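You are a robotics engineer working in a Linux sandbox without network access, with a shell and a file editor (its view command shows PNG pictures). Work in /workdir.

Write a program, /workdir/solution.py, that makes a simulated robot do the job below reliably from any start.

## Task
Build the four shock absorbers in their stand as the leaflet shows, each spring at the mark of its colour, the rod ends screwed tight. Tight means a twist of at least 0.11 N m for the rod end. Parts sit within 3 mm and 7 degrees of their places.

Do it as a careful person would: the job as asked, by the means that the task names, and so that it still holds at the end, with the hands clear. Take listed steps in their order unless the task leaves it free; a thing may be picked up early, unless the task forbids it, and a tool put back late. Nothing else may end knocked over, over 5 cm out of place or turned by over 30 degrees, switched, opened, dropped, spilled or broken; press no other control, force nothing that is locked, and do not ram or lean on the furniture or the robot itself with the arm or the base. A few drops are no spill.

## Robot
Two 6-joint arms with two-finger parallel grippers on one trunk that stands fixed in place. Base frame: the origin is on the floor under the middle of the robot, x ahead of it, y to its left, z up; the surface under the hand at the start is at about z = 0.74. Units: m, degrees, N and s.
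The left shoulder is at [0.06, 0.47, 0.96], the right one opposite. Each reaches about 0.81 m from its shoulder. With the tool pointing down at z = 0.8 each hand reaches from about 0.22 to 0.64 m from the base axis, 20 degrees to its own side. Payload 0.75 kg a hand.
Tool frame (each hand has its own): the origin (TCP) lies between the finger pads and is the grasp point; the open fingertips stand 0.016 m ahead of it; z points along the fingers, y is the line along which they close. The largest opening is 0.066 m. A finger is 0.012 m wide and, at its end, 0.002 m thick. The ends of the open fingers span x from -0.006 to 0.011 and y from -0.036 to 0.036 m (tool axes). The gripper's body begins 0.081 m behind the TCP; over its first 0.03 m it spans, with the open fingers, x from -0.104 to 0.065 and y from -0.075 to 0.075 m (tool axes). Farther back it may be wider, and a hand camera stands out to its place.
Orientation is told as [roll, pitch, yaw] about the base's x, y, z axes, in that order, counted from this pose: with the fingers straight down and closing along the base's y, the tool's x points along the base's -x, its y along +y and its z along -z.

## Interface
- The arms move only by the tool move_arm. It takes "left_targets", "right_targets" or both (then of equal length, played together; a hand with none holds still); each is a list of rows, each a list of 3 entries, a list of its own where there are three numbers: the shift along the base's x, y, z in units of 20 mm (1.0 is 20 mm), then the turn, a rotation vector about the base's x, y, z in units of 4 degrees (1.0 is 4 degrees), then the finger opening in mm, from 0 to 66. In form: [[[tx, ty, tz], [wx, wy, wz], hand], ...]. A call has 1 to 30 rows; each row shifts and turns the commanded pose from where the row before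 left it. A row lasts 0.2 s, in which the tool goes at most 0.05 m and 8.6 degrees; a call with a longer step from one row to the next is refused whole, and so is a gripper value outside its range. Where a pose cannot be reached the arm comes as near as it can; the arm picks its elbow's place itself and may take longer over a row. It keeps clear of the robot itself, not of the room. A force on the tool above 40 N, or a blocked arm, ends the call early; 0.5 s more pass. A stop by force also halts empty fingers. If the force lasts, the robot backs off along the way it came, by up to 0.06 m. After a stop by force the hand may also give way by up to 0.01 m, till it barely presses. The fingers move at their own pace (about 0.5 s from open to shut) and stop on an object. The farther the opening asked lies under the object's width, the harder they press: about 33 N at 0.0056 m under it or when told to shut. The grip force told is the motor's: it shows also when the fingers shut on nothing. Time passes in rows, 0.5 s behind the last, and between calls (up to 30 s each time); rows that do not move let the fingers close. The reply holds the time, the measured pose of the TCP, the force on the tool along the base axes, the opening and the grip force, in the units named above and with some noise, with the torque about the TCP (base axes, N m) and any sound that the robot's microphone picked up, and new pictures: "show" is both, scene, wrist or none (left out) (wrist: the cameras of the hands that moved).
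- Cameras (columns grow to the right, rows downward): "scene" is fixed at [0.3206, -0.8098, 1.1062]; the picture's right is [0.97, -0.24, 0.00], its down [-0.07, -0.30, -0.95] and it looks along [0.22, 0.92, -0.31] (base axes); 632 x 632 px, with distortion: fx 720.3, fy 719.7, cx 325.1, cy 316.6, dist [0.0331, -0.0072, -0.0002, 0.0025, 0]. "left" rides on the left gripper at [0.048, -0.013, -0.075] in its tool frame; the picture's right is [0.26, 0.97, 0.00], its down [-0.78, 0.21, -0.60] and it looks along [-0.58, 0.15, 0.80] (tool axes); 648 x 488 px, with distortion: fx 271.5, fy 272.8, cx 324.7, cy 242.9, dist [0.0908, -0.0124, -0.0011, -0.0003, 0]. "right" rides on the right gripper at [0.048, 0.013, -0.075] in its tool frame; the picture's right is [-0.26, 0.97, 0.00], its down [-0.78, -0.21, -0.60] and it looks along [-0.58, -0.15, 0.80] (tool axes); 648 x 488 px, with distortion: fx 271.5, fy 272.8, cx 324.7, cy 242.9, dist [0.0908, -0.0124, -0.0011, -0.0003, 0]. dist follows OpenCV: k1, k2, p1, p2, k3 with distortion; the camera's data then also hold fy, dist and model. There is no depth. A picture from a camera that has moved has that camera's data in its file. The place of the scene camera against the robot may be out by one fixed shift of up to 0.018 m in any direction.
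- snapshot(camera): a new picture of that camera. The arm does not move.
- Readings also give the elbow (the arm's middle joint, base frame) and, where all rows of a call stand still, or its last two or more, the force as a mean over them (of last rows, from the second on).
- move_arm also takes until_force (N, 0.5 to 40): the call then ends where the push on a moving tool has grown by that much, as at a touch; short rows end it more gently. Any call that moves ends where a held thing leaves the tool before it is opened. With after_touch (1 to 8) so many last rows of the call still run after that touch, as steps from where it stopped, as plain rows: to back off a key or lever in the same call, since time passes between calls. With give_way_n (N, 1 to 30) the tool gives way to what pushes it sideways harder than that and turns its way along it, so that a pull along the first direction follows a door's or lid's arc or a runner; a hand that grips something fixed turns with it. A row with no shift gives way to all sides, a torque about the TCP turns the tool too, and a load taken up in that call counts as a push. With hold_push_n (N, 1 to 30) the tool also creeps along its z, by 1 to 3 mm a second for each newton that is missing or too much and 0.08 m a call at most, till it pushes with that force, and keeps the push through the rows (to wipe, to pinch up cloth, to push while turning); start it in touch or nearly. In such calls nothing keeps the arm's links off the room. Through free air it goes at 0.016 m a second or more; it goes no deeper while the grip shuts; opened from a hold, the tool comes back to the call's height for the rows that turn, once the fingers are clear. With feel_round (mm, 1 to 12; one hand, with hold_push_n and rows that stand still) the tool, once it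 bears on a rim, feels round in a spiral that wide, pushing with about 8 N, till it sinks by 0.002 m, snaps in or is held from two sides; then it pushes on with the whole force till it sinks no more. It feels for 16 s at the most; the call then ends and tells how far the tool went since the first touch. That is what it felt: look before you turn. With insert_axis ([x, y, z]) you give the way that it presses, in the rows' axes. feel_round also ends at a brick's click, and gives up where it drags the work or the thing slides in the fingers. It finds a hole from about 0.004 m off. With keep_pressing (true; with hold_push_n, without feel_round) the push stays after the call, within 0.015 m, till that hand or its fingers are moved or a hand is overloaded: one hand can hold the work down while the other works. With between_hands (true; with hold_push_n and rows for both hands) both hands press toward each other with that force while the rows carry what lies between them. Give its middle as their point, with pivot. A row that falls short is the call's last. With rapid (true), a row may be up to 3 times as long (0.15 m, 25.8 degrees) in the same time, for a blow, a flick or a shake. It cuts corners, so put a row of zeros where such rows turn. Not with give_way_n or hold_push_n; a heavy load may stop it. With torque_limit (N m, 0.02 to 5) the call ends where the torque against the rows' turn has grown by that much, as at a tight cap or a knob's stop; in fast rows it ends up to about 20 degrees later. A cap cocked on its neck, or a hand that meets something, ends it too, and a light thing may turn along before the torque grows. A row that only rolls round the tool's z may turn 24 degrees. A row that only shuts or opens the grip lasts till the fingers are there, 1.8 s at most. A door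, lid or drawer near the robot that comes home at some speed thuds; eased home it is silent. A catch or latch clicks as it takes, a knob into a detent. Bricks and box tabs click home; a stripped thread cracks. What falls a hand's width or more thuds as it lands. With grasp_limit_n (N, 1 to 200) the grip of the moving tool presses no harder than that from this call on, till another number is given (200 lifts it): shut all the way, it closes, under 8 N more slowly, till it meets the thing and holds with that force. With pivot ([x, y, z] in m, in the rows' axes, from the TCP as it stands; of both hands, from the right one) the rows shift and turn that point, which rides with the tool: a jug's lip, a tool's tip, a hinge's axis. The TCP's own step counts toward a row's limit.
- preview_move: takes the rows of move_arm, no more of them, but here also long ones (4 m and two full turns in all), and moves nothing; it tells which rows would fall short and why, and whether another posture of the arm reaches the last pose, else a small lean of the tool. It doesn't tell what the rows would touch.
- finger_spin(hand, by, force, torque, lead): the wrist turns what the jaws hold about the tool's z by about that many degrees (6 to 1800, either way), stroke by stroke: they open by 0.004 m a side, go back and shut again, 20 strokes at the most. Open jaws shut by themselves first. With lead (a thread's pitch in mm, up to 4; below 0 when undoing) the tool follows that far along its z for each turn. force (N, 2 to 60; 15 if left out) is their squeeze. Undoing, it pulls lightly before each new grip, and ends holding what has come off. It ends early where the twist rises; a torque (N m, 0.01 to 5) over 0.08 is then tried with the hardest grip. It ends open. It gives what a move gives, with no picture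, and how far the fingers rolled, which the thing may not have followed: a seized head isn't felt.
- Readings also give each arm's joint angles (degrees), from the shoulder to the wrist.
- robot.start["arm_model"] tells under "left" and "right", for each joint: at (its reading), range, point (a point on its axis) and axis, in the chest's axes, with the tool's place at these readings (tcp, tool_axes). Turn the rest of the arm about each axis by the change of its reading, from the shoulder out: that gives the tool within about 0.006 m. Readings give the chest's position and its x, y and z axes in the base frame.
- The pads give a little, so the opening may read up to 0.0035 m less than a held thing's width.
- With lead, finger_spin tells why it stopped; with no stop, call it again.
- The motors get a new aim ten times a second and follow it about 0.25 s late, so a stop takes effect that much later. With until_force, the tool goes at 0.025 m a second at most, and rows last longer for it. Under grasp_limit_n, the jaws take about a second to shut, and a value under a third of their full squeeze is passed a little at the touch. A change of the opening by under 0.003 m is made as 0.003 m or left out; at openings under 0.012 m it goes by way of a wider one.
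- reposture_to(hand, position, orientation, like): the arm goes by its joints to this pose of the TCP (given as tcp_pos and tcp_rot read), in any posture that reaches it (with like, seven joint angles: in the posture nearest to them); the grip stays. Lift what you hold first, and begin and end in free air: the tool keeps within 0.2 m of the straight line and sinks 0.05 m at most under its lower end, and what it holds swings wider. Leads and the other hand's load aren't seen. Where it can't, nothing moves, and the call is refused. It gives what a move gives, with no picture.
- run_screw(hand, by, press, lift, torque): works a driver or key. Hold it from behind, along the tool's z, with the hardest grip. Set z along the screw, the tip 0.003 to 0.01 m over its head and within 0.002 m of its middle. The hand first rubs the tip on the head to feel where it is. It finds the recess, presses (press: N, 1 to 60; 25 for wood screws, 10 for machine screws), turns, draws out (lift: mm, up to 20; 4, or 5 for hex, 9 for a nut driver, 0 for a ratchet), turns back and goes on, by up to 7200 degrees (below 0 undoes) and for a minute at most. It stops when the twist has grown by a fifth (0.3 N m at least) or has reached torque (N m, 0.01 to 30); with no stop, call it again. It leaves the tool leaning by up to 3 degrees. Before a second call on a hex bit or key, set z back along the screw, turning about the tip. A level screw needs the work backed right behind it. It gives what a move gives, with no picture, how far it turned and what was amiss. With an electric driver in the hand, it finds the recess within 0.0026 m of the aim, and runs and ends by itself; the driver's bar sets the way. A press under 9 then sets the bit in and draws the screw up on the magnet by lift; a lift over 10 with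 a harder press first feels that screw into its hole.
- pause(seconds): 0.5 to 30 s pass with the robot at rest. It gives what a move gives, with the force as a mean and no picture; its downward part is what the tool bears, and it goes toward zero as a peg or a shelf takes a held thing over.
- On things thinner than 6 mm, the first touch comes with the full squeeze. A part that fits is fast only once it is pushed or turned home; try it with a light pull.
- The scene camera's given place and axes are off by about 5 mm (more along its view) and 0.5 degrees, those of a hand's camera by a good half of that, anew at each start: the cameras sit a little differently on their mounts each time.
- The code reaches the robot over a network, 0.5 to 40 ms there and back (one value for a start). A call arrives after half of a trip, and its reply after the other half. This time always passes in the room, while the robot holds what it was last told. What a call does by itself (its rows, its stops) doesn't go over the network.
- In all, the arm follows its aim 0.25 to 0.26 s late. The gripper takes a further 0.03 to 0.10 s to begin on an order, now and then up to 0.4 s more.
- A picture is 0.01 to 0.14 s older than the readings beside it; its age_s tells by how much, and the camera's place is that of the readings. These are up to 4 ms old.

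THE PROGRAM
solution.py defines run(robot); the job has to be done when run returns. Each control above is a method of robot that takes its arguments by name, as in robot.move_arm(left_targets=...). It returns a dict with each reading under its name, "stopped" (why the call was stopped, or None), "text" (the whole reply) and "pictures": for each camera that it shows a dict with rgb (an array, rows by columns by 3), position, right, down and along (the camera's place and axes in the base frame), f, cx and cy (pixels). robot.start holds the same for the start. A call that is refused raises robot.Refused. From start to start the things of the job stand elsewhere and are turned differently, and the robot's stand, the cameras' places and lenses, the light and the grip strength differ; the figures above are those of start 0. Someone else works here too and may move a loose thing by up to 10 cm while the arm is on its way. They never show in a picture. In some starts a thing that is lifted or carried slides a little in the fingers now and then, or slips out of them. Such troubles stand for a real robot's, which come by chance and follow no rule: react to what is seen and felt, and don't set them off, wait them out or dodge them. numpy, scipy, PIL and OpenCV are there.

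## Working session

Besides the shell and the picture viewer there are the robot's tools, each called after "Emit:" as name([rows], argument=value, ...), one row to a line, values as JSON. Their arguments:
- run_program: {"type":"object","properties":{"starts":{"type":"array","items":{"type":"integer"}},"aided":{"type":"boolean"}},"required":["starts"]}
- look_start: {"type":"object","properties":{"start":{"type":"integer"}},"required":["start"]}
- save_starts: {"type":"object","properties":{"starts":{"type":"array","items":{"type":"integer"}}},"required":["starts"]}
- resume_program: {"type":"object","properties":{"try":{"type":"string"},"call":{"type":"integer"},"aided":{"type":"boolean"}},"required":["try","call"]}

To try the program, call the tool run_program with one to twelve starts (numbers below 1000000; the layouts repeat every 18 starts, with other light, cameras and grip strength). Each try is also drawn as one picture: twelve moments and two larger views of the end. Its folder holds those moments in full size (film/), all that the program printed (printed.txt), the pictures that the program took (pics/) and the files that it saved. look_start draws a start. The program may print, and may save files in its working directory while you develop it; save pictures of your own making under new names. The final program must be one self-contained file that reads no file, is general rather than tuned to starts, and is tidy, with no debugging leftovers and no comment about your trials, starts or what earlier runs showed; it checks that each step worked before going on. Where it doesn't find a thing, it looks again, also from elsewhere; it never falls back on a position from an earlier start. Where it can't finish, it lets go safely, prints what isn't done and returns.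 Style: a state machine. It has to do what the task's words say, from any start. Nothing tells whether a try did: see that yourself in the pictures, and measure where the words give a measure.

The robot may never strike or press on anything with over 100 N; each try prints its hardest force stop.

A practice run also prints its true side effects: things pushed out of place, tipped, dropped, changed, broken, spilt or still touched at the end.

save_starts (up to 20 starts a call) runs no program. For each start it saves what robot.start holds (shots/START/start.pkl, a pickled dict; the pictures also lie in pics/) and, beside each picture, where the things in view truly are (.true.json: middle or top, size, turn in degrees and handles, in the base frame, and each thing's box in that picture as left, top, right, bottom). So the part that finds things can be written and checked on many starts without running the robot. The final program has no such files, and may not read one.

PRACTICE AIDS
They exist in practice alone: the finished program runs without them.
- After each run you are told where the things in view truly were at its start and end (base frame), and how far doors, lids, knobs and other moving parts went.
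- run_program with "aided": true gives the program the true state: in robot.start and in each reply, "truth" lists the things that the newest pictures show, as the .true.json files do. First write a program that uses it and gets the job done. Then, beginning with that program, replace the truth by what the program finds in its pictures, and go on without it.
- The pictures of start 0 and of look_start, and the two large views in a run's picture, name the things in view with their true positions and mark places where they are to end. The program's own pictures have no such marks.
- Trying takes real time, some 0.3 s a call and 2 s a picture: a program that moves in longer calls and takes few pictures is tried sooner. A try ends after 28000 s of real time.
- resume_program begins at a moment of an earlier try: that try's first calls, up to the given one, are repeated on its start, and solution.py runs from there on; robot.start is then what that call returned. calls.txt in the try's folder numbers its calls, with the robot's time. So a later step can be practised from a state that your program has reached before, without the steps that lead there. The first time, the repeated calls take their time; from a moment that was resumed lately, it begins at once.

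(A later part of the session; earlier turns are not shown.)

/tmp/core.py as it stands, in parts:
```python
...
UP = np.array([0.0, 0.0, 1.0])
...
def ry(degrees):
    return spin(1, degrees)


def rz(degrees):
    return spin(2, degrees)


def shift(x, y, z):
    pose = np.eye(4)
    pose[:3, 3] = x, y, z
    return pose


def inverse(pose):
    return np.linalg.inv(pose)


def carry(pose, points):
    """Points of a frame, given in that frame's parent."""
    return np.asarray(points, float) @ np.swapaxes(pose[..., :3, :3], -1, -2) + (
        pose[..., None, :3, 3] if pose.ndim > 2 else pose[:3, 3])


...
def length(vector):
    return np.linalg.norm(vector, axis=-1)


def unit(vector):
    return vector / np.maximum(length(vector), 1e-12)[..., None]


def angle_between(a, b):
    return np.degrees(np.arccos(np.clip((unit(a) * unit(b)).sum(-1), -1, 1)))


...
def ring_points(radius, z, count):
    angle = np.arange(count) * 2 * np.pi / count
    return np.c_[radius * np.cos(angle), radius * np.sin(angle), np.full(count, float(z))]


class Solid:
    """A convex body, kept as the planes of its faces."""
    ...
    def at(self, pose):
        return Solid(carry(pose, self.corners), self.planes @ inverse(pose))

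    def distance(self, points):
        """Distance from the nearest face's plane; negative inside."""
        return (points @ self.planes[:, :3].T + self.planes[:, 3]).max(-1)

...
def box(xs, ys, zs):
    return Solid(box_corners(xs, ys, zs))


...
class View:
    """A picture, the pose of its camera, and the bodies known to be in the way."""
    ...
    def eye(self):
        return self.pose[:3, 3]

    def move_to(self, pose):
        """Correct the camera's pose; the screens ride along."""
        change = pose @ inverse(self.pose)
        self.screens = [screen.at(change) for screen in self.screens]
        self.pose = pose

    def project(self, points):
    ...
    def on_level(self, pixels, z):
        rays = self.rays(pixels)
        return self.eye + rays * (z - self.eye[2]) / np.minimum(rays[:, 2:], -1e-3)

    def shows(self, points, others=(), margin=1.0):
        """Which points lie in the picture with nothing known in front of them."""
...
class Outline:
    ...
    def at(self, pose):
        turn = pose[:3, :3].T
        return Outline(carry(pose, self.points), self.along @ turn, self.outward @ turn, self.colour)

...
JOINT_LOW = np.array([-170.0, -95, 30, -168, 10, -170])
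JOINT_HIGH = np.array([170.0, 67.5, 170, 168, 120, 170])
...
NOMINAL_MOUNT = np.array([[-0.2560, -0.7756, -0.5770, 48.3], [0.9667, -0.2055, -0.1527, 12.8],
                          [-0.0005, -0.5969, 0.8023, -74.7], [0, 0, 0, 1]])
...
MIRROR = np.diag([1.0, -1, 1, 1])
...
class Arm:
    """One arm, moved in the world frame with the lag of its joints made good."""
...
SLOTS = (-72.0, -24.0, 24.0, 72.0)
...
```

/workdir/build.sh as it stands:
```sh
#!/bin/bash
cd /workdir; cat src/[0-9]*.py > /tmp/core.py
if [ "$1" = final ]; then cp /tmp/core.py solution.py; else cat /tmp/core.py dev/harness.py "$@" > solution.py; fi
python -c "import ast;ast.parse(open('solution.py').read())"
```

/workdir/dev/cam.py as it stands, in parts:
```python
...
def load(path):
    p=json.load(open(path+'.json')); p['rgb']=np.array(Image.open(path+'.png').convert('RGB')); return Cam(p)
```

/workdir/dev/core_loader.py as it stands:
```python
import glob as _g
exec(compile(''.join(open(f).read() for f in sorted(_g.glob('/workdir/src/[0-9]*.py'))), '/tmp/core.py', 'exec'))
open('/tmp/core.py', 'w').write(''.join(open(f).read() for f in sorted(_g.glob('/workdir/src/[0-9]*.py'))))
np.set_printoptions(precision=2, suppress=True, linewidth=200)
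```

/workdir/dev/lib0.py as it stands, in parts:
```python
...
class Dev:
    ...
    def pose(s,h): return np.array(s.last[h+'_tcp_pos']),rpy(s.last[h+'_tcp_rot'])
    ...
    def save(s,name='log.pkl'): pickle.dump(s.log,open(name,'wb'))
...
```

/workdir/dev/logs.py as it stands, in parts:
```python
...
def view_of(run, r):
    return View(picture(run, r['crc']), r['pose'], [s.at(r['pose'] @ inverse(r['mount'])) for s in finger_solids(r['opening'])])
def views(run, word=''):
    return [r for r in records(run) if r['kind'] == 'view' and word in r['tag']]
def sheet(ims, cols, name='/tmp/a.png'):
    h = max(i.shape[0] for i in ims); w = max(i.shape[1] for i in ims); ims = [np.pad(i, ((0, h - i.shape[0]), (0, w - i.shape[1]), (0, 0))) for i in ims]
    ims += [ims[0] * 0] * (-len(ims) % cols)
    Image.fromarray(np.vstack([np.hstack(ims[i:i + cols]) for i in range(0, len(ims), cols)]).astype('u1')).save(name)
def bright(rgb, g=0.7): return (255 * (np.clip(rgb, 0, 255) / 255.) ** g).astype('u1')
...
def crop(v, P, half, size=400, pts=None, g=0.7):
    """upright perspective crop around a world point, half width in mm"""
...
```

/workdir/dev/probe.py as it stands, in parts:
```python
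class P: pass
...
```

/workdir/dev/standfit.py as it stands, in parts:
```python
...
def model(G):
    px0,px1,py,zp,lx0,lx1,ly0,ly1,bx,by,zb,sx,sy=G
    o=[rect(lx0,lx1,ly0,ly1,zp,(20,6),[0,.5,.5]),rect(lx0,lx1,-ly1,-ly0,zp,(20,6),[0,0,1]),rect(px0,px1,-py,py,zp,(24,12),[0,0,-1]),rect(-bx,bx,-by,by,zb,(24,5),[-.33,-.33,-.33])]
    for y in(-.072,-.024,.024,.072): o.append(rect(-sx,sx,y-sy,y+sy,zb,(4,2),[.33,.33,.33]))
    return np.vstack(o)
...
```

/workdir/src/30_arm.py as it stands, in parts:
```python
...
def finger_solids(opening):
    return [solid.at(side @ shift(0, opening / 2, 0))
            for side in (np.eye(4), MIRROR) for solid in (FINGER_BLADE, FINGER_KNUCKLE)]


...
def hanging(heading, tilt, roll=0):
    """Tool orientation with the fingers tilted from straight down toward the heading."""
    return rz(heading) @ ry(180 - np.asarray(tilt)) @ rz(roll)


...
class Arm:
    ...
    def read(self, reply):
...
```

View /tmp/a.png

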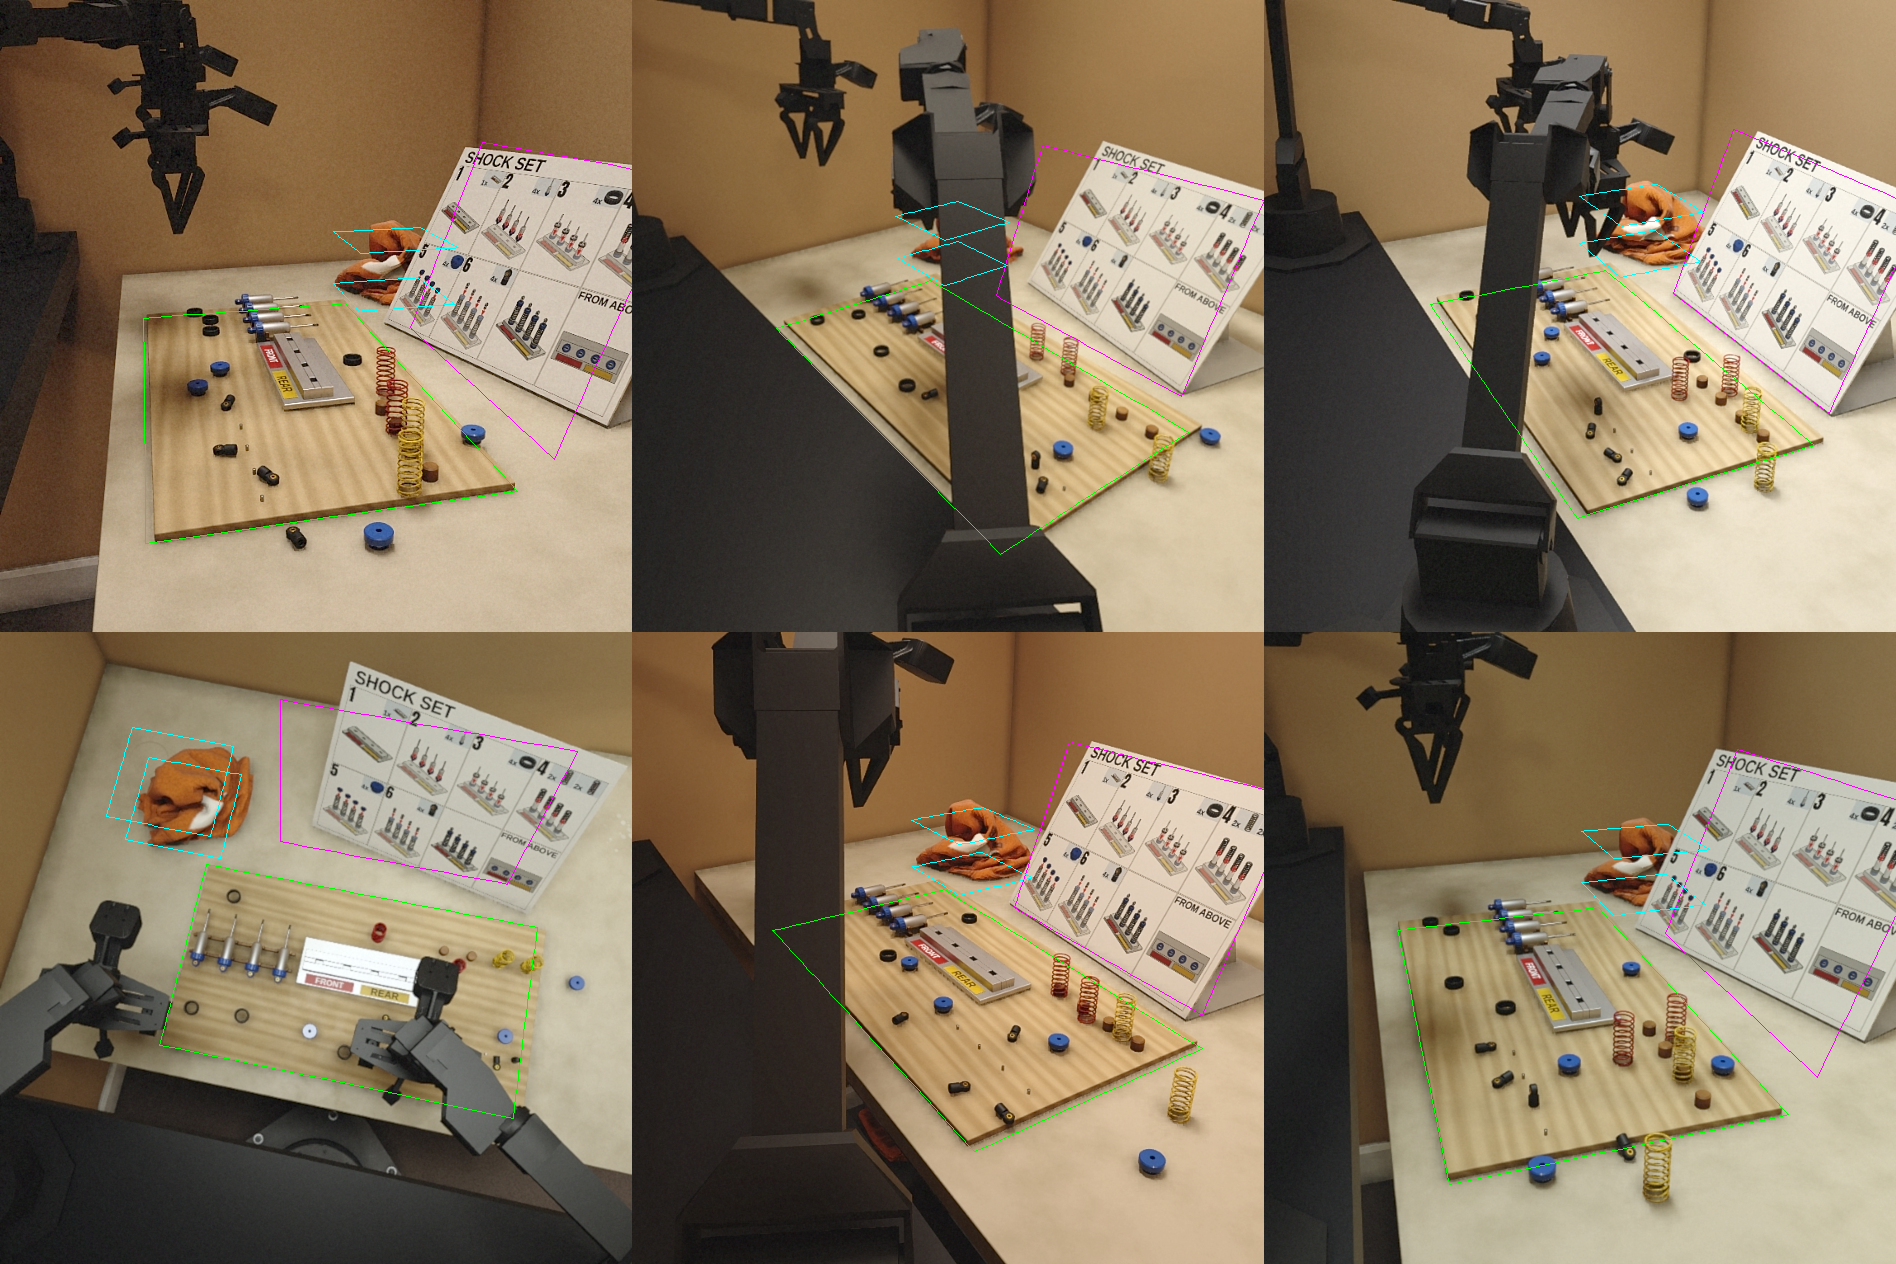

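```bash
cd /workdir; cat > src/50_parts.py <<'E'
# ---------------------------------------------------------------- parts

BOARD_X, BOARD_Y, TABLE_TOP = (-186.0, 140.0), (-300.0, 300.0), -9.0


def ground_at(points, margin=0.0):
    """Height of the board or the table under the points."""
    x, y = points[..., 0], points[..., 1]
    on_board = (x > BOARD_X[0] - margin) & (x < BOARD_X[1] + margin) & (y > BOARD_Y[0] - margin) & (y < BOARD_Y[1] + margin)
    return np.where(on_board, 0.0, TABLE_TOP)


def ball_chain(start, end, radius):
    count = int(length(np.subtract(end, start)) / max(radius, 4)) + 2
    return np.c_[np.linspace(start, end, count), np.full(count, radius)]


def upright_chain(low, high, radius):
    return ball_chain((0, 0, low), (0, 0, high), radius)


def balls_at(pose, balls):
    return np.c_[carry(pose, balls[:, :3]), balls[:, 3]]


class Kind:
    """A kind of part. Its frame has the origin under its foot and z up, as it stands in the finished job."""

    def __init__(self, name, height, width, seat, balls):
        self.name, self.height, self.width, self.seat, self.balls = name, height, width, seat, balls


DAMPER = Kind("damper", 105, 17.5, 5.0, np.vstack([upright_chain(5, 6, 6), upright_chain(17, 18, 12.5),
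                                                   upright_chain(27, 54, 9), upright_chain(63, 103, 2)]))
COLLAR = Kind("collar", 9, 24, 28.0, np.c_[ring_points(8.5, 4.5, 10), np.full(10, 5.0)])
SPRING = Kind("spring", 58, 23, 37.0, upright_chain(9, 49, 13))
CUP = Kind("cup", 14, 23, 88.0, np.c_[ring_points(6, 8, 8), np.full(8, 7.0)])
ROD_END = Kind("rod end", 24, 10, 103.0, upright_chain(4, 19, 6))


class Part:
    def __init__(self, kind, pose, colour=None):
        self.kind, self.pose, self.colour = kind, pose, colour
        self.slot = None

    @property
    def middle(self):
        return carry(self.pose, (0, 0, self.kind.height / 2))

    @property
    def tilt(self):
        return angle_between(self.pose[:3, 2], UP)

    @property
    def balls(self):
        return balls_at(self.pose, self.kind.balls)


PEGS = [(65.0, -134.0 - 48 * i) for i in range(4)]
PINS = [(-95.0, -134.0 - 48 * i) for i in range(4)]
RACK_X, RACK_Y = (-23.0, 6.0), [136.0 + 48 * i for i in range(4)]
FIXED_BALLS = np.vstack(
    [ball_chain((x, -90, 8), (x, 90, 8), 9.5) for x in (-9, 9)]
    + [ball_chain((x, -100, -3), (x, 100, -3), 7.5) for x in (-36, -24, 24, 36)]
    + [[(x, y, 7, 9.5)] for x, y in PEGS] + [[(x, y, 4, 2.5)] for x, y in PINS]
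    + [ball_chain((x, RACK_Y[0] - 13, 5), (x, RACK_Y[-1] + 13, 5), 4) for x in RACK_X]
    + [[(x, y + side, 13, 3)] for x in RACK_X for y in RACK_Y for side in (-11, 11)]
    + [[(245, 370, 10, 110)]])
LEAFLET_X, LEAFLET_LEAN = 188.0, 0.36


E
cat > src/60_plan.py <<'E'
# ---------------------------------------------------------------- planning

HAND_BODY = [box((-32, 30), (-75, 75), (-100, -60)), box((28, 66), (-25, 25), (-97, -75)),
             Solid([(x, y, z) for x, z in ((-100, -98), (-110, -120), (-65, -139), (-30, -135), (-30, -115))
                    for y in (-25, 25)]), box((-36, 36), (-38, 38), (-225, -100))]
BODY_MARGIN = 6.0


def clearance(tools, opening, balls, ignore_tips=False):
    """Room to spare in mm for the hand at each of the tool poses."""
    shape = tools.shape[:-2]
    tools = tools.reshape(-1, 4, 4)
    fingers = finger_solids(opening)
    room = np.full(len(tools), 40.0)
    for solids, margin in ((fingers, 0.0), (HAND_BODY, BODY_MARGIN)):
        own = np.vstack([solid.corners for solid in solids])
        corners = carry(tools, own)
        above = corners[..., 2] - ground_at(corners, 4)
        if ignore_tips:
            above = above + 8 * (own[:, 2] > 0)
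        before = (LEAFLET_X + LEAFLET_LEAN * corners[..., 2] - corners[..., 0]) * 0.94
        room = np.minimum(room, np.minimum(above, before).min(-1) - margin)
    local = carry(inverse(tools), balls[:, :3])
    for solid, margin in [(solid, 0.0) for solid in fingers] + [(solid, BODY_MARGIN) for solid in HAND_BODY]:
        low, high = solid.corners.min(0), solid.corners.max(0)
        which, ball = np.nonzero(np.maximum(low - local, local - high).max(-1) - balls[:, 3] < 20 + margin)
        np.minimum.at(room, which, solid.distance(local[which, ball]) - balls[ball, 3] - margin)
    return np.minimum(room, 20).reshape(shape)


def joint_comfort(joints):
    """Zero for a posture well inside the arm's range, rising toward its ends, infinite outside."""
    inside = np.minimum(joints - JOINT_LOW, JOINT_HIGH - joints)
    cost = (np.clip(1 - inside / [20, 8, 22, 20, 12, 15], 0, 1) ** 2 * [1, 2, 4, 1, 3, 1]).sum(-1)
    return np.where((inside > [0, 0.5, 3, 3, 2, 3]).all(-1), cost, np.inf)


def raised(pose, height):
    return shift(0, 0, height) @ pose


class Grasp:
    """The tool's pose in a part's frame: the fingers slant to the part's axis, with the camera above or below."""

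    def __init__(self, height, slant, camera_above, depth=14.0, across=4.4, cost=0.0):
        self.slant, self.camera_above, self.cost = slant, camera_above, cost
        self.tool = shift(0, 0, height) @ hanging(0, slant, 180 * camera_above) @ shift(-across, 0, -depth)


TURNS = np.arange(0, 360, 10.0)


def rate_poses(arm, tools, rises, opening, balls):
    """Cost and joint angles of tool poses that are approached from straight above."""
    stack = np.array([raised(tools, rise) for rise in rises])
    joints = arm.model.joints(stack)
    cost = joint_comfort(joints).max(0)
    cost[(abs(np.diff(joints, axis=0)) > 60).any((0, 2))] = np.inf
    usable = np.isfinite(cost)
    if usable.any():
        room = clearance(stack[:, usable], opening, balls, True).min(0)
        cost[usable] += np.where(room > 0.5, 6 * np.exp(-np.maximum(room, 0) / 4), np.inf)
    return cost, joints[0]


E
cat >> dev/probe.py <<'E'
KINDS = {'shock damper': DAMPER, 'preload collar': COLLAR, 'coil spring': SPRING, 'spring cup': CUP, 'rod end': ROD_END}
def true_part(st, t):
    k = KINDS[t['name']]; c = np.array(t['centre']) * 1000 - st.S
    T = shift(*c) @ (rz(t['yaw'] + 90) @ ry(t['tilt']) if t['tilt'] > 30 else np.eye(4)) @ shift(0, 0, -k.height / 2)
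    if t['tilt'] < 30: T[2, 3] = t['foot_top_z'][0] * 1000 - st.S[2]
    return Part(k, T)
def world_balls(st, but=None):
    return np.vstack([FIXED_BALLS] + [p.balls for p in st.parts if p is not but])
def plan(st, arm, part, goal, grasps, rise, same_turn=False, show=False):
    B = world_balls(st, part); best = (np.inf,)
    for g in grasps:
        A = part.pose @ rz(TURNS) @ g.tool; C = goal @ rz(TURNS) @ g.tool
        ca, qa = rate_poses(arm, A, (0, 15, 35, 60), part.kind.width + 16, B); ca[abs(A[:, 2, 1]) > 0.6] = np.inf
        cb, qb = rate_poses(arm, C, np.linspace(0, rise, 5), part.kind.width + 10, B)
        tot = ca[:, None] + cb[None] + g.cost + np.nan_to_num(abs(qa[:, None] - qb[None]).max(-1)) / 150
        if same_turn: tot[(TURNS[:, None] - TURNS[None]) % 180 != 0] = np.inf
        i, j = np.unravel_index(np.argmin(tot), tot.shape)
        if show: print('  g', g.slant, g.camera_above, '%.1f' % tot[i, j], TURNS[i], TURNS[j], qa[i].round(), qb[j].round())
        if tot[i, j] < best[0]: best = (tot[i, j], g, A[i], C[j])
    return best
E
cat > /tmp/t.py <<'E'
exec(open('/workdir/dev/logs.py').read())
import zlib,traceback
exec(open('/workdir/dev/probe.py').read())
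import time
class Rb: pass
for s in (0,16,2):
    rb=Rb(); rb.start=pickle.load(open(f'/workdir/shots/{s}/start.pkl','rb')); T=json.load(open(f'/workdir/shots/{s}/pics/000_scene.true.json'))['things']
    st=P(); d=min([t['centre'] for t in T if 'damper' in t['name']],key=lambda c:c[1]); st.S=np.array([d[0]*1000-2,d[1]*1000-136,749]); st.parts=[true_part(st,t) for t in T]
    L=Arm(rb,'left',shift(*-st.S))
    for i,p in enumerate(sorted([p for p in st.parts if p.kind is DAMPER],key=lambda p:p.middle[1])):
        t0=time.time(); print(s,i); goal=shift(0,SLOTS[i],5)
        r=plan(st,L,p,goal,[Grasp(43,b,c,9) for b in(45,55,62) for c in(0,1)],40,True,s!=2); p.pose=goal
    print(time.time()-t0)
E
python /tmp/t.py
```

```text
0 0
  g 45 0 inf 0.0 0.0 [30. nan nan nan nan nan] [ 62.  74.  23. -43.  65.  75.]
  g 45 1 inf 0.0 0.0 [30. nan nan nan nan nan] [  63.   73.   27.  -44.   64. -103.]
  g 55 0 inf 0.0 0.0 [31. nan nan nan nan nan] [ 64.  71.  35. -58.  60.  89.]
  g 55 1 inf 0.0 0.0 [31. nan nan nan nan nan] [ 65.  71.  36. -59.  60. -89.]
  g 62 0 inf 0.0 0.0 [32. nan nan nan nan nan] [ 65.  71.  38. -68.  60.  98.]
  g 62 1 inf 0.0 0.0 [32. nan nan nan nan nan] [ 66.  72.  39. -69.  60. -81.]
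0 1
  g 45 0 inf 0.0 0.0 [26. nan nan nan nan nan] [ 60.  58.  56. -51.  52.  87.]
  g 45 1 inf 0.0 0.0 [26. nan nan nan nan nan] [ 60.  58.  57. -51.  52. -91.]
  g 55 0 inf 0.0 0.0 [27. nan nan nan nan nan] [ 62.  58.  61. -67.  52. 102.]
  g 55 1 inf 0.0 0.0 [  27.   75.   23.   17.  113. -150.] [ 62.  59.  62. -67.  52. -76.]
  g 62 0 4.7 350.0 350.0 [25. 62. 47. 20. 93. 20.] [ 61.  55.  73. -88.  44. 117.]
  g 62 1 inf 0.0 0.0 [  28.   64.   43.   13.   98. -153.] [ 64.  60.  63. -78.  54. -67.]
0 2
  g 45 0 inf 0.0 0.0 [22. nan nan nan nan nan] [ 57.  50.  73. -57.  45.  95.]
  g 45 1 inf 0.0 0.0 [22. nan nan nan nan nan] [ 58.  50.  74. -58.  45. -83.]
  g 55 0 inf 0.0 0.0 [ 23.  68.  38.  13. 106.  23.] [ 59.  51.  77. -74.  47. 112.]
  g 55 1 4.2 350.0 350.0 [  20.   62.   50.   20.   99. -165.] [ 58.  48.  86. -86.  37. -63.]
  g 62 0 6.2 10.0 10.0 [ 26.  64.  43.   4. 102.  29.] [ 62.  57.  68. -75.  60. 117.]
  g 62 1 inf 0.0 0.0 [  24.   58.   55.   11.   93. -158.] [ 61.  53.  79. -85.  51. -57.]
0 3
  g 45 0 inf 0.0 0.0 [ 18.  76.  27.  14. 120.  20.] [ 54.  43.  86. -64.  40. 102.]
  g 45 1 inf 0.0 0.0 [  18.   72.   34.   14.  117. -161.] [ 55.  43.  87. -65.  39. -76.]
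  g 55 0 inf 0.0 0.0 [ 18.  62.  49.  11. 102.  17.] [ 56.  45.  90. -83.  43. 121.]
  g 55 1 3.6 0.0 0.0 [  19.   60.   53.   11.  100. -163.] [ 57.  45.  91. -84.  44. -57.]
  g 62 0 4.2 10.0 10.0 [22. 59. 55.  2. 96. 24.] [ 59.  50.  83. -81.  57. 126.]
  g 62 1 inf 0.0 0.0 [  19.   54.   63.    9.   90. -163.] [ 58.  47.  92. -94.  49. -47.]
0.20592308044433594
16 0
  g 45 0 inf 0.0 0.0 [26. nan nan nan nan nan] [ 60.  58.  57. -51.  52.  87.]
  g 45 1 inf 0.0 0.0 [26. nan nan nan nan nan] [ 60.  58.  58. -52.  51. -91.]
  g 55 0 inf 0.0 0.0 [27. nan nan nan nan nan] [ 62.  58.  62. -67.  52. 102.]
  g 55 1 inf 0.0 0.0 [  27.   74.   24.   16.  113. -151.] [ 62.  58.  62. -68.  52. -76.]
  g 62 0 4.4 350.0 350.0 [25. 62. 48. 20. 92. 19.] [ 61.  55.  74. -88.  44. 118.]
  g 62 1 inf 0.0 0.0 [  28.   64.   43.   13.   98. -153.] [ 63.  60.  64. -78.  54. -67.]
16 1
  g 45 0 inf 0.0 0.0 [22. nan nan nan nan nan] [ 57.  49.  74. -57.  45.  95.]
  g 45 1 inf 0.0 0.0 [22. nan nan nan nan nan] [ 58.  49.  75. -58.  45. -83.]
  g 55 0 5.3 350.0 350.0 [ 20.  64.  46.  20. 100.  15.] [ 57.  47.  85. -85.  37. 116.]
  g 55 1 4.2 350.0 350.0 [  20.   62.   50.   20.   99. -165.] [ 58.  47.  86. -87.  37. -62.]
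  g 62 0 3.2 0.0 0.0 [23. 60. 52. 11. 94. 22.] [ 61.  52.  79. -85.  51. 122.]
  g 62 1 inf 0.0 0.0 [  24.   58.   56.   11.   93. -158.] [ 61.  53.  80. -86.  51. -56.]
16 2
  g 45 0 inf 0.0 0.0 [ 17.  75.  28.  14. 120.  20.] [ 54.  43.  87. -64.  39. 102.]
  g 45 1 inf 0.0 0.0 [  18.   71.   35.   14.  117. -161.] [ 54.  43.  88. -65.  39. -76.]
  g 55 0 inf 0.0 0.0 [ 18.  62.  50.  11. 101.  17.] [ 56.  44.  91. -83.  43. 121.]
  g 55 1 3.6 0.0 0.0 [  18.   60.   54.   11.  100. -163.] [ 57.  45.  91. -84.  44. -57.]
  g 62 0 3.8 10.0 10.0 [22. 59. 55.  2. 96. 24.] [ 59.  50.  83. -81.  57. 126.]
  g 62 1 inf 0.0 0.0 [  19.   54.   64.    9.   89. -163.] [ 58.  47.  92. -94.  49. -47.]
16 3
  g 45 0 inf 0.0 0.0 [ 13.  69.  40.  10. 115.  13.] [ 50.  38.  98. -72.  35. 109.]
  g 45 1 inf 0.0 0.0 [  13.   67.   45.   10.  113. -167.] [ 51.  38.  99. -74.  35. -68.]
  g 55 0 inf 0.0 0.0 [13. 59. 57.  8. 99. 12.] [ 53.  40. 101. -92.  41. 130.]
  g 55 1 3.9 10.0 10.0 [  17.   59.   56.    2.  101. -160.] [ 55.  43.  95. -81.  49. -53.]
  g 62 0 3.9 10.0 10.0 [17. 55. 63. -0. 92. 20.] [ 56.  45.  96. -88.  54. 134.]
  g 62 1 inf 0.0 0.0 [  14.   51.   69.    7.   87. -168.] [  55.   43.  103. -103.   48.  -38.]
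0.21358203887939453
2 0
2 1
2 2
2 3
0.24173736572265625
```

```bash
cd /workdir; cat > /tmp/t.py <<'E'
exec(open('/workdir/dev/logs.py').read())
import zlib,traceback
exec(open('/workdir/dev/probe.py').read())
TURNS=np.arange(0,360,5.)
class Rb: pass
for s in (0,2):
    rb=Rb(); rb.start=pickle.load(open(f'/workdir/shots/{s}/start.pkl','rb')); T=json.load(open(f'/workdir/shots/{s}/pics/000_scene.true.json'))['things']
    st=P(); d=min([t['centre'] for t in T if 'damper' in t['name']],key=lambda c:c[1]); st.S=np.array([d[0]*1000-2,d[1]*1000-136,749]); st.parts=[true_part(st,t) for t in T]
    L=Arm(rb,'left',shift(*-st.S)); p=min([p for p in st.parts if p.kind is DAMPER],key=lambda p:p.middle[1]); B=world_balls(st,p)
    for h in(17,43):
      for b in (45,50,55,60,65,70):
        for c in(0,1):
            g=Grasp(h,b,c,11); A=p.pose@rz(TURNS)@g.tool; ca,qa=rate_poses(L,A,(0,15,35),(24 if h<20 else 17.5)+12,B); o=[]
            for y in SLOTS:
                C=shift(0,y,5)@rz(TURNS)@g.tool; cb,qb=rate_poses(L,C,(0,20,40),28,B); i=np.argmin(ca+cb); o.append('%4.1f/%3d'%((ca+cb)[i],TURNS[i]))
            if np.isfinite(ca).any(): print(s,h,b,c,TURNS[np.isfinite(ca)],ca.min().round(1),*o)
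E
python /tmp/t.py
```

```text
0 17 55 1 [345.] 6.1  inf/  0  inf/  0  inf/  0  inf/  0
0 17 60 0 [350.] 4.9  inf/  0  inf/  0  inf/  0  inf/  0
0 17 60 1 [345. 350. 355.] 3.1  inf/  0  inf/  0  inf/  0  inf/  0
0 17 65 0 [  0. 345. 350. 355.] 2.7  inf/  0  inf/  0  inf/  0  inf/  0
0 17 65 1 [  0.   5. 340. 345. 350. 355.] 2.1  inf/  0  inf/  0  inf/  0  inf/  0
0 17 70 0 [  0.   5.  10. 345. 350. 355.] 2.0  inf/  0  inf/  0  inf/  0  inf/  0
0 17 70 1 [  0.   5.  10. 340. 345. 350. 355.] 2.0  inf/  0  inf/  0  inf/  0  inf/  0
0 43 60 1 [340.] 6.4  inf/  0  7.7/340  7.7/340  7.7/340
0 43 65 0 [340. 345. 350.] 5.1  5.2/340  6.3/340  8.3/340  5.3/340
0 43 65 1 [340. 345. 350. 355.] 3.5  inf/  0  inf/  0  inf/  0  inf/  0
0 43 70 0 [  0. 335. 340. 345. 350. 355.] 3.5  4.8/345  9.2/  0  inf/  0  3.7/350
0 43 70 1 [  0. 340. 345. 350. 355.] 2.4  inf/  0  inf/  0  inf/  0  inf/  0
2 17 45 1 [345. 350. 355.] 4.3  inf/  0  inf/  0  inf/  0  inf/  0
2 17 50 0 [  0. 350. 355.] 3.7 10.1/  0  8.4/  0  8.4/  0  8.4/  0
2 17 50 1 [  0.   5. 345. 350. 355.] 2.2  inf/  0  inf/  0  inf/  0  inf/  0
2 17 55 0 [  0.   5. 350. 355.] 2.0  inf/  0  6.7/  0  6.7/  0  6.8/  0
2 17 55 1 [  0.   5.  10. 345. 350. 355.] 1.9  inf/  0  inf/  0  inf/  0  inf/  0
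2 17 60 0 [  0.   5.  10.  15. 350. 355.] 1.9  inf/  0  inf/  0  inf/  0  inf/  0
2 17 60 1 [  0.   5.  10.  15. 345. 350. 355.] 2.0  inf/  0  inf/  0  inf/  0  inf/  0
2 17 65 0 [  0.   5.  10.  15.  20. 345. 350. 355.] 1.9  inf/  0  inf/  0  inf/  0  inf/  0
2 17 65 1 [  0.   5.  10.  15.  20. 345. 350. 355.] 2.0  inf/  0  inf/  0  inf/  0  inf/  0
2 17 70 0 [  0.   5.  10.  15.  20.  25. 345. 350. 355.] 2.0  inf/  0  inf/  0  inf/  0  inf/  0
2 17 70 1 [  0.   5.  10.  15.  20.  25. 345. 350. 355.] 2.0  inf/  0  inf/  0  inf/  0  inf/  0
2 43 50 1 [340. 345. 350.] 5.6  5.6/340  5.6/340  5.6/340  5.6/340
2 43 55 0 [345. 350. 355.] 4.7  4.9/345  4.8/345  4.8/345  4.8/345
2 43 55 1 [  0. 340. 345. 350. 355.] 3.8  3.8/355  4.8/355  4.1/350  3.8/355
2 43 60 0 [  0.   5. 340. 345. 350. 355.] 3.9  4.4/355  3.9/  0  3.9/  0  4.0/  0
2 43 60 1 [  0.   5. 340. 345. 350. 355.] 2.4  4.1/355  6.9/  5  4.5/350  3.7/  0
2 43 65 0 [  0.   5.  10. 340. 345. 350. 355.] 2.7  4.8/340  2.8/  0  2.8/  0  3.3/  0
2 43 65 1 [  0.   5.  10.  15. 345. 350. 355.] 2.0  inf/  0  inf/  0  inf/  0  inf/  0
2 43 70 0 [  0.   5.  10.  15. 335. 340. 345. 350. 355.] 2.4  4.1/345  2.9/  0  2.9/  0  4.1/ 10
2 43 70 1 [  0.   5.  10.  15.  20. 345. 350. 355.] 1.9  inf/  0  inf/  0  inf/  0  inf/  0
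```

```bash
cd /workdir; cat >> dev/logs.py <<'E'
def flat(v, T, half, z0, z1, res=0.1, g=0.7, grid=5):
    """picture laid on the plane through a part's axis that faces the camera"""
    e = carry(inverse(T), v.eye); a = unit(np.array([-e[1], e[0], 0])); u = np.arange(-half, half, res); w = np.arange(z1, z0, -res)
    uv = v.project(carry(T, (a * u[None, :, None] + UP * w[:, None, None]).reshape(-1, 3))).reshape(len(w), len(u), 2).astype('f4')
    im = bright(cv2.remap(v.rgb, uv[..., 0], uv[..., 1], cv2.INTER_CUBIC), g)
    for k in range(int(np.ceil(z0 / grid)) * grid, int(z1), grid):
        y = int(round((z1 - k) / res)); im[y - 1:y, ::4] = (0, 255, 0); cv2.putText(im, str(k), (0, y - 2), 0, .4, (0, 255, 0))
    for k in range(-int(half // grid) * grid, int(half), grid): im[::4, int(round((k + half) / res))] = (0, 255, 0)
    return im
E
cat > /tmp/t.py <<'E'
exec(open('/workdir/dev/logs.py').read())
run='/workdir/runs/007_start0'
V={r['tag']:r for r in views(run)}
D=shift(2,136,17)@ry(90)@shift(0,0,-52.5)
ims=[flat(view_of(run,V['damper low']),D,18,-6,112),flat(view_of(run,V['damper low']),shift(0,48,0)@D,18,-6,112),flat(view_of(run,V['damper hover']),D,18,-6,112)]
Dh=inverse(V['damper shut']['tool'])@shift(2,.5,0)@D
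for t in('damper up','near'): ims.append(flat(view_of(run,V[t]),V[t]['tool']@Dh,18,-6,112))
print(carry(inverse(D),V['damper low']['pose'][:3,3]),carry(inverse(Dh),V['near']['mount'][:3,3]))
sheet(ims,5)
E
python /tmp/t.py
```

```text
[-103.98   20.17   50.84] [-92.07  18.89  47.73]
```

View /tmp/a.png

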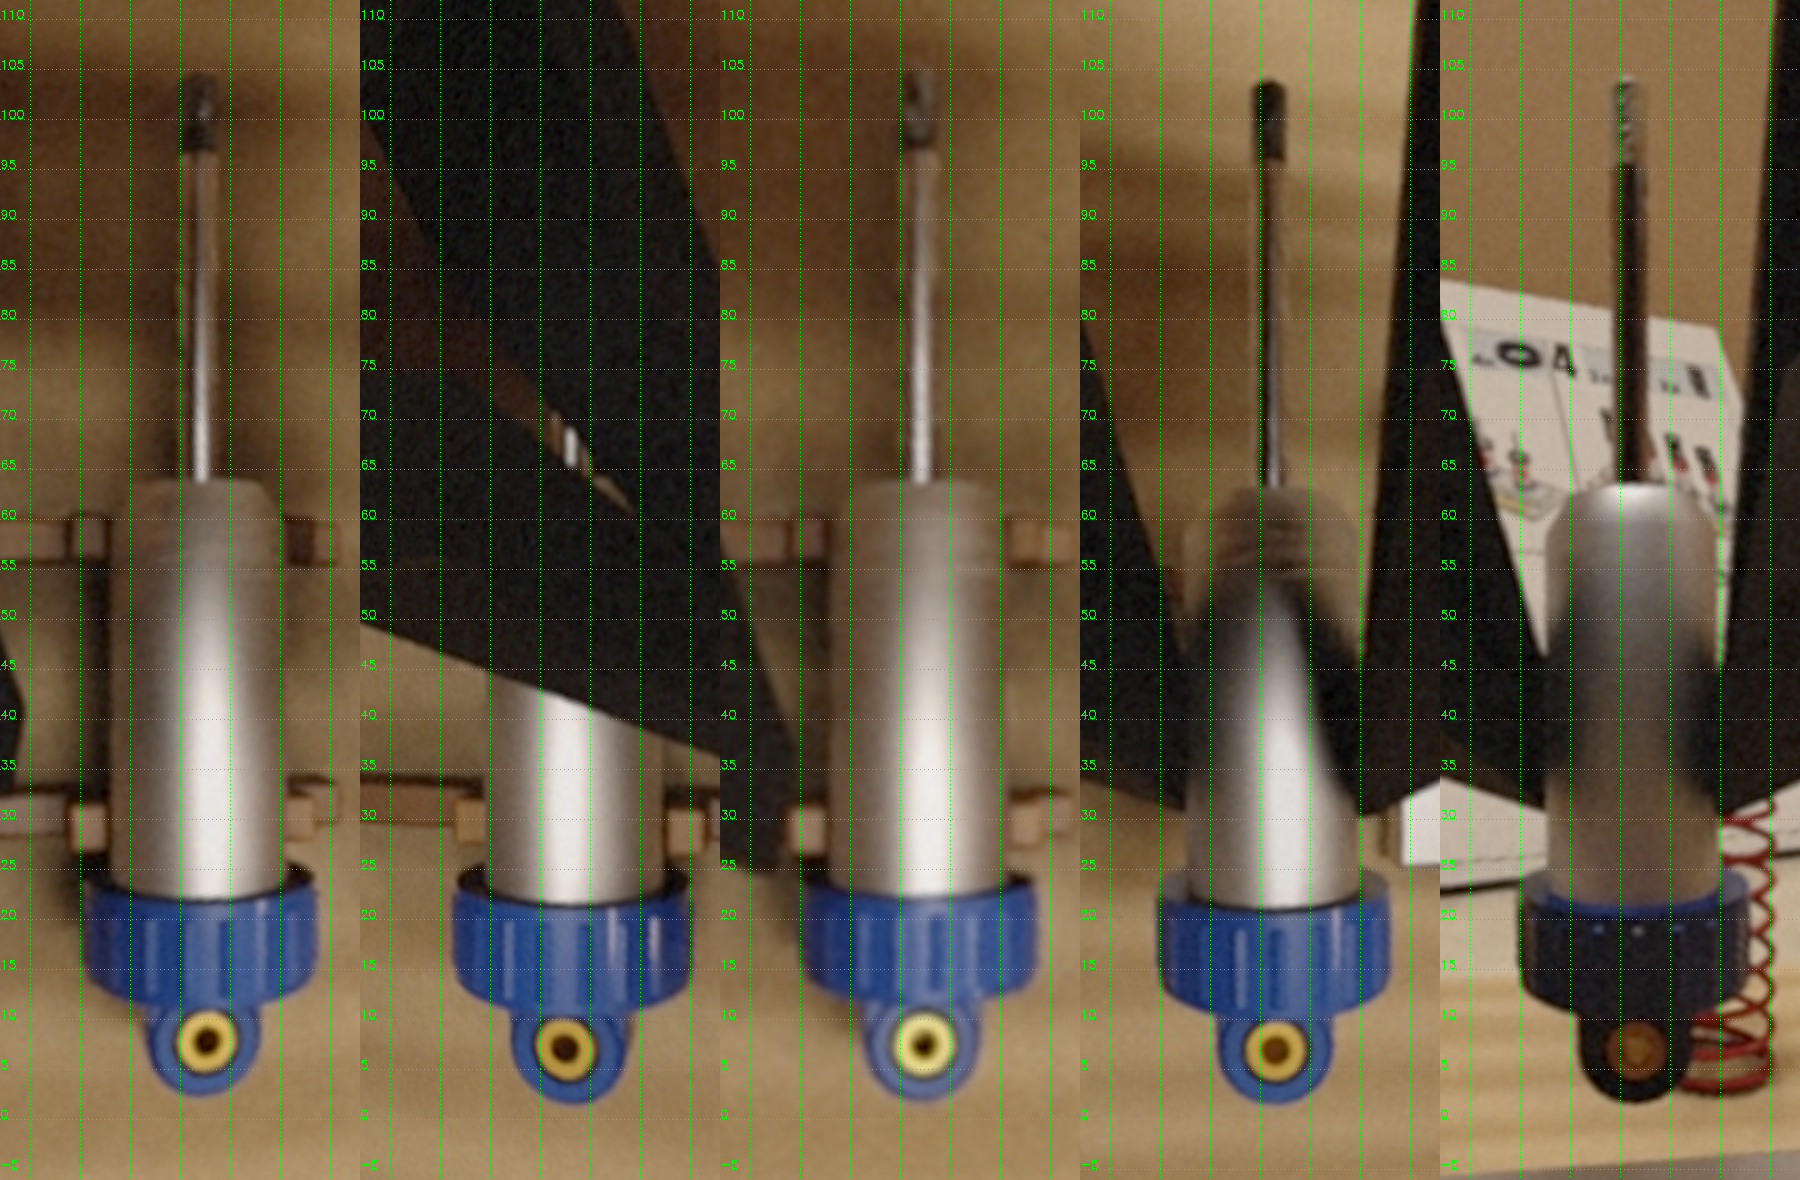

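```bash
cd /workdir; cat > /tmp/t.py <<'E'
exec(open('/workdir/dev/logs.py').read())
run='/workdir/runs/007_start0'
for r in views(run):
    if r['tag'] in('above','near','damper up'):
        print(r['tag'],r['tool'][:3,3],[(t['centre'],t['foot_top_z'],t['size']) for t in r['truth'] if 'damper' in t['name'] and t['centre'][2]>.77])
from scipy.optimize import least_squares
G,O=pickle.load(open('/workdir/dev/standfit.pkl','rb')); print(G*1000)
k=0; rows=[]
for s in(0,3,6,10):
    L=[l for l in pickle.load(open(f'/workdir/runs/004_start{s}/log.pkl','rb')) if l['tag']=='view']
    T=json.load(open(f'/workdir/shots/{s}/pics/000_scene.true.json'))['things']; VV=[]
    for l in L:
        o=O[k]; k+=1; h=o['h']; P=shift(*(o['p']-o['S'])*1000); P[:3,:3]=o['R']
        from_tool=NOMINAL_MOUNT if h=='right' else MIRROR@NOMINAL_MOUNT@np.diag([-1.,1,1,1])
        if o['f']['inl']>150: VV.append(View(l['rep']['pictures'][h],P,[x.at(P@inverse(from_tool)) for x in finger_solids(60)]))
    S=o['S']*1000
    for t in T:
        if t['name']!='spring cup' or t['tilt']>3: continue
        c=np.array(t['centre'])*1000-S; c[2]=t['foot_top_z'][1]*1000-S[2]; A=[];b=[]
        for v in VV:
            if not v.shows(ring_points(14,0,8)+c-[0,0,2.6],margin=3).all(): continue
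            u=v.project(c-[0,0,2.6]); x,y=u.round().astype(int); w=int(14/length(c-v.eye)*330)
            if min(x,y)<w or x>647-w or y>487-w: continue
            p=v.rgb[y-w:y+w,x-w:x+w]; bl=p[...,2]-p[...,0]; m=(bl>.55*np.percentile(bl,90)).astype('u1')
            cs,_=cv2.findContours(m,cv2.RETR_EXTERNAL,cv2.CHAIN_APPROX_NONE)
            if not cs or bl.max()<25: continue
            cc=max(cs,key=len)[:,0]+[x-w,y-w]
            if len(cc)<20: continue
            Q=v.on_level(cc,c[2]-2.6); e=cv2.fitEllipse(Q[:,:2].astype('f4'))
            if max(e[1])/min(e[1])>1.12: continue
            d=unit(np.r_[e[0],c[2]-2.6]-v.eye); M=np.eye(3)-np.outer(d,d); A.append(M); b.append(M@v.eye)
        if len(A)>4 and np.linalg.eigvalsh(sum(A))[0]>.3:
            X=np.linalg.solve(sum(A),sum(b)); print(s,len(A),c,X-c)
E
python /tmp/t.py
```

```text
damper up [ -2.72 140.9   71.82] [([0.49, 0.151, 0.816], [0.802, 0.83], [0.024, 0.024, 0.105])]
above [ 11.95 -56.07  95.28] [([0.507, -0.047, 0.857], [0.804, 0.909], [0.024, 0.024, 0.105])]
near [  7.37 -57.37  70.65] [([0.502, -0.048, 0.832], [0.779, 0.885], [0.024, 0.024, 0.105])]
[-41.12  40.82 103.85   4.   -38.75 -21.6    6.    90.02  17.44  97.44  16.61   4.1    6.56]
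0 8 [-101.   23.   14.] [ 0.76 -0.98 -6.44]
3 9 [-113.   19.   14.] [ 0.89 -1.22 -6.1 ]
3 11 [-70.  85.  14.] [ 0.21 -1.01 -5.9 ]
6 7 [ 91. 115.  14.] [ 1.19 -0.16 -7.99]
```

```bash
cd /workdir; python - <<'E'
s=open('/tmp/t.py').read()
a=s.index("            cs,_=cv2"); b=s.index("            d=unit(np.r_")
s=s[:a]+"""            cs,_=cv2.findContours(m,cv2.RETR_EXTERNAL,cv2.CHAIN_APPROX_NONE)
            if not cs or bl.max()<25: continue
            f=np.zeros_like(m); cv2.fillConvexPoly(f,cv2.convexHull(max(cs,key=len)),1); f=cv2.erode(f,np.ones((5,5)))
            if f.sum()<30: continue
            B=p[...,2]; med=np.median(B[f>0]); wgt=np.clip(med*.75-B,0,None)*f
            if wgt.sum()<30: continue
            yy,xx=np.mgrid[:2*w,:2*w]; cu=np.array([(wgt*xx).sum(),(wgt*yy).sum()])/wgt.sum()
            if np.sqrt((wgt*((xx-cu[0])**2+(yy-cu[1])**2)).sum()/wgt.sum())>w*.17: continue
            e=[v.on_level([cu+[x-w,y-w]],c[2]-2.6)[0,:2]]
"""+s[b:].replace('len(A)>4','len(A)>3').replace('>.3','>.15')
s=s.replace("run='/workdir/runs/007_start0'\nfor r in views(run):","for r in []:")
open('/tmp/t.py','w').write(s)
E
python /tmp/t.py; cat > /tmp/t2.py <<'E'
exec(open('/workdir/dev/logs.py').read())
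run='/workdir/runs/007_start0'
V=[r for r in views(run) if r['tag']=='side+']
v=view_of(run,V[0]); v2=view_of(run,V[1])
r=pickle.load(open('/workdir/shots/0/start.pkl','rb'))['pictures']['scene']
sheet([crop(v,(0,-95,4),50,600),crop(v2,(-20,-95,4),25,600),cv2.resize(bright(r['rgb'][340:430,265:355]),(600,600),interpolation=cv2.INTER_CUBIC)],3)
E
python /tmp/t2.py
```

```text
[-41.12  40.82 103.85   4.   -38.75 -21.6    6.    90.02  17.44  97.44  16.61   4.1    6.56]
0 7 [-101.   23.   14.] [ 0.71 -1.05 -5.25]
3 7 [-113.   19.   14.] [ 0.7  -1.46 -4.74]
3 14 [-70.  85.  14.] [ 0.16 -1.09 -4.81]
6 8 [ 91. 115.  14.] [ 0.69 -0.96 -5.73]
```

View /tmp/a.png

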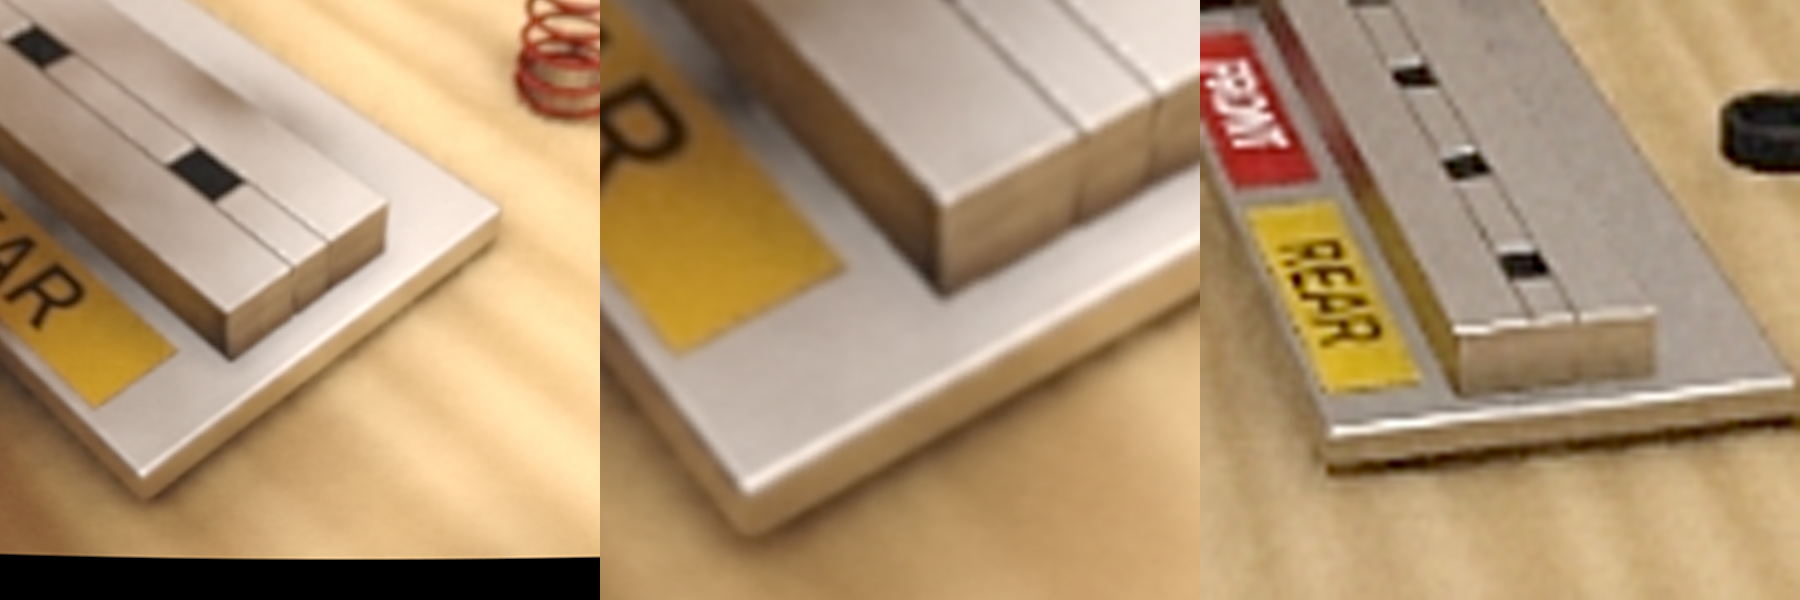

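```bash
cd /workdir; sed -i 's/^PLATE_TOP, BLOCK_TOP = .*/PLATE_TOP, BLOCK_TOP = 8.2, 20.8/' src/40_stand.py
cat > /tmp/t.py <<'E'
exec(open('/workdir/dev/logs.py').read())
run='/workdir/runs/007_start0'
V=views(run); D={r['tag']:r for r in V}
def vw(r):
    v=view_of(run,r); v.move_to(shift(0,0,4.2)@v.pose); return v
S=np.array([486.4,11,749])
def at(x,y,z=749): return shift(*(np.array([x,y,z])-S))
sd=[r for r in V if r['tag']=='side+']
ims=[flat(vw(sd[0]),at(386,33),18,-8,24,.08),flat(vw(sd[1]),at(386,33),18,-8,24,.08),flat(vw(sd[1]),at(354,-19),18,-8,24,.08),flat(vw(D['near']),at(561,30),18,-8,24,.08)]
a=np.hstack(ims)
ims=[flat(vw(sd[0]),at(572,-75),18,-10,70,.1),flat(vw(sd[1]),at(552,-172),18,-10,70,.1),flat(vw(D['near']),at(552,-172),18,-10,70,.1),flat(vw(D['near']),at(552,-220),18,-10,70,.1),flat(vw(D['near']),at(552,-124),18,-10,70,.1)]
b=np.hstack(ims)
Image.fromarray(np.vstack([a[:,:1800],b[:,:1800]])).save('/tmp/a.png')
for r,p in((sd[0],at(386,33)),(sd[1],at(386,33)),(sd[1],at(354,-19)),(D['near'],at(561,30)),(sd[0],at(572,-75)),(sd[1],at(552,-172)),(D['near'],at(552,-172))): print(vw(r).eye-p[:3,3])
E
python /tmp/t.py
```

```text
[   6.62 -215.77  163.16]
[   9.33 -220.72  160.08]
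[  41.33 -168.72  160.08]
[-155.64  -63.     76.39]
[-179.38 -107.77  163.16]
[-156.67  -15.72  160.08]
[-146.64  139.     76.39]
```

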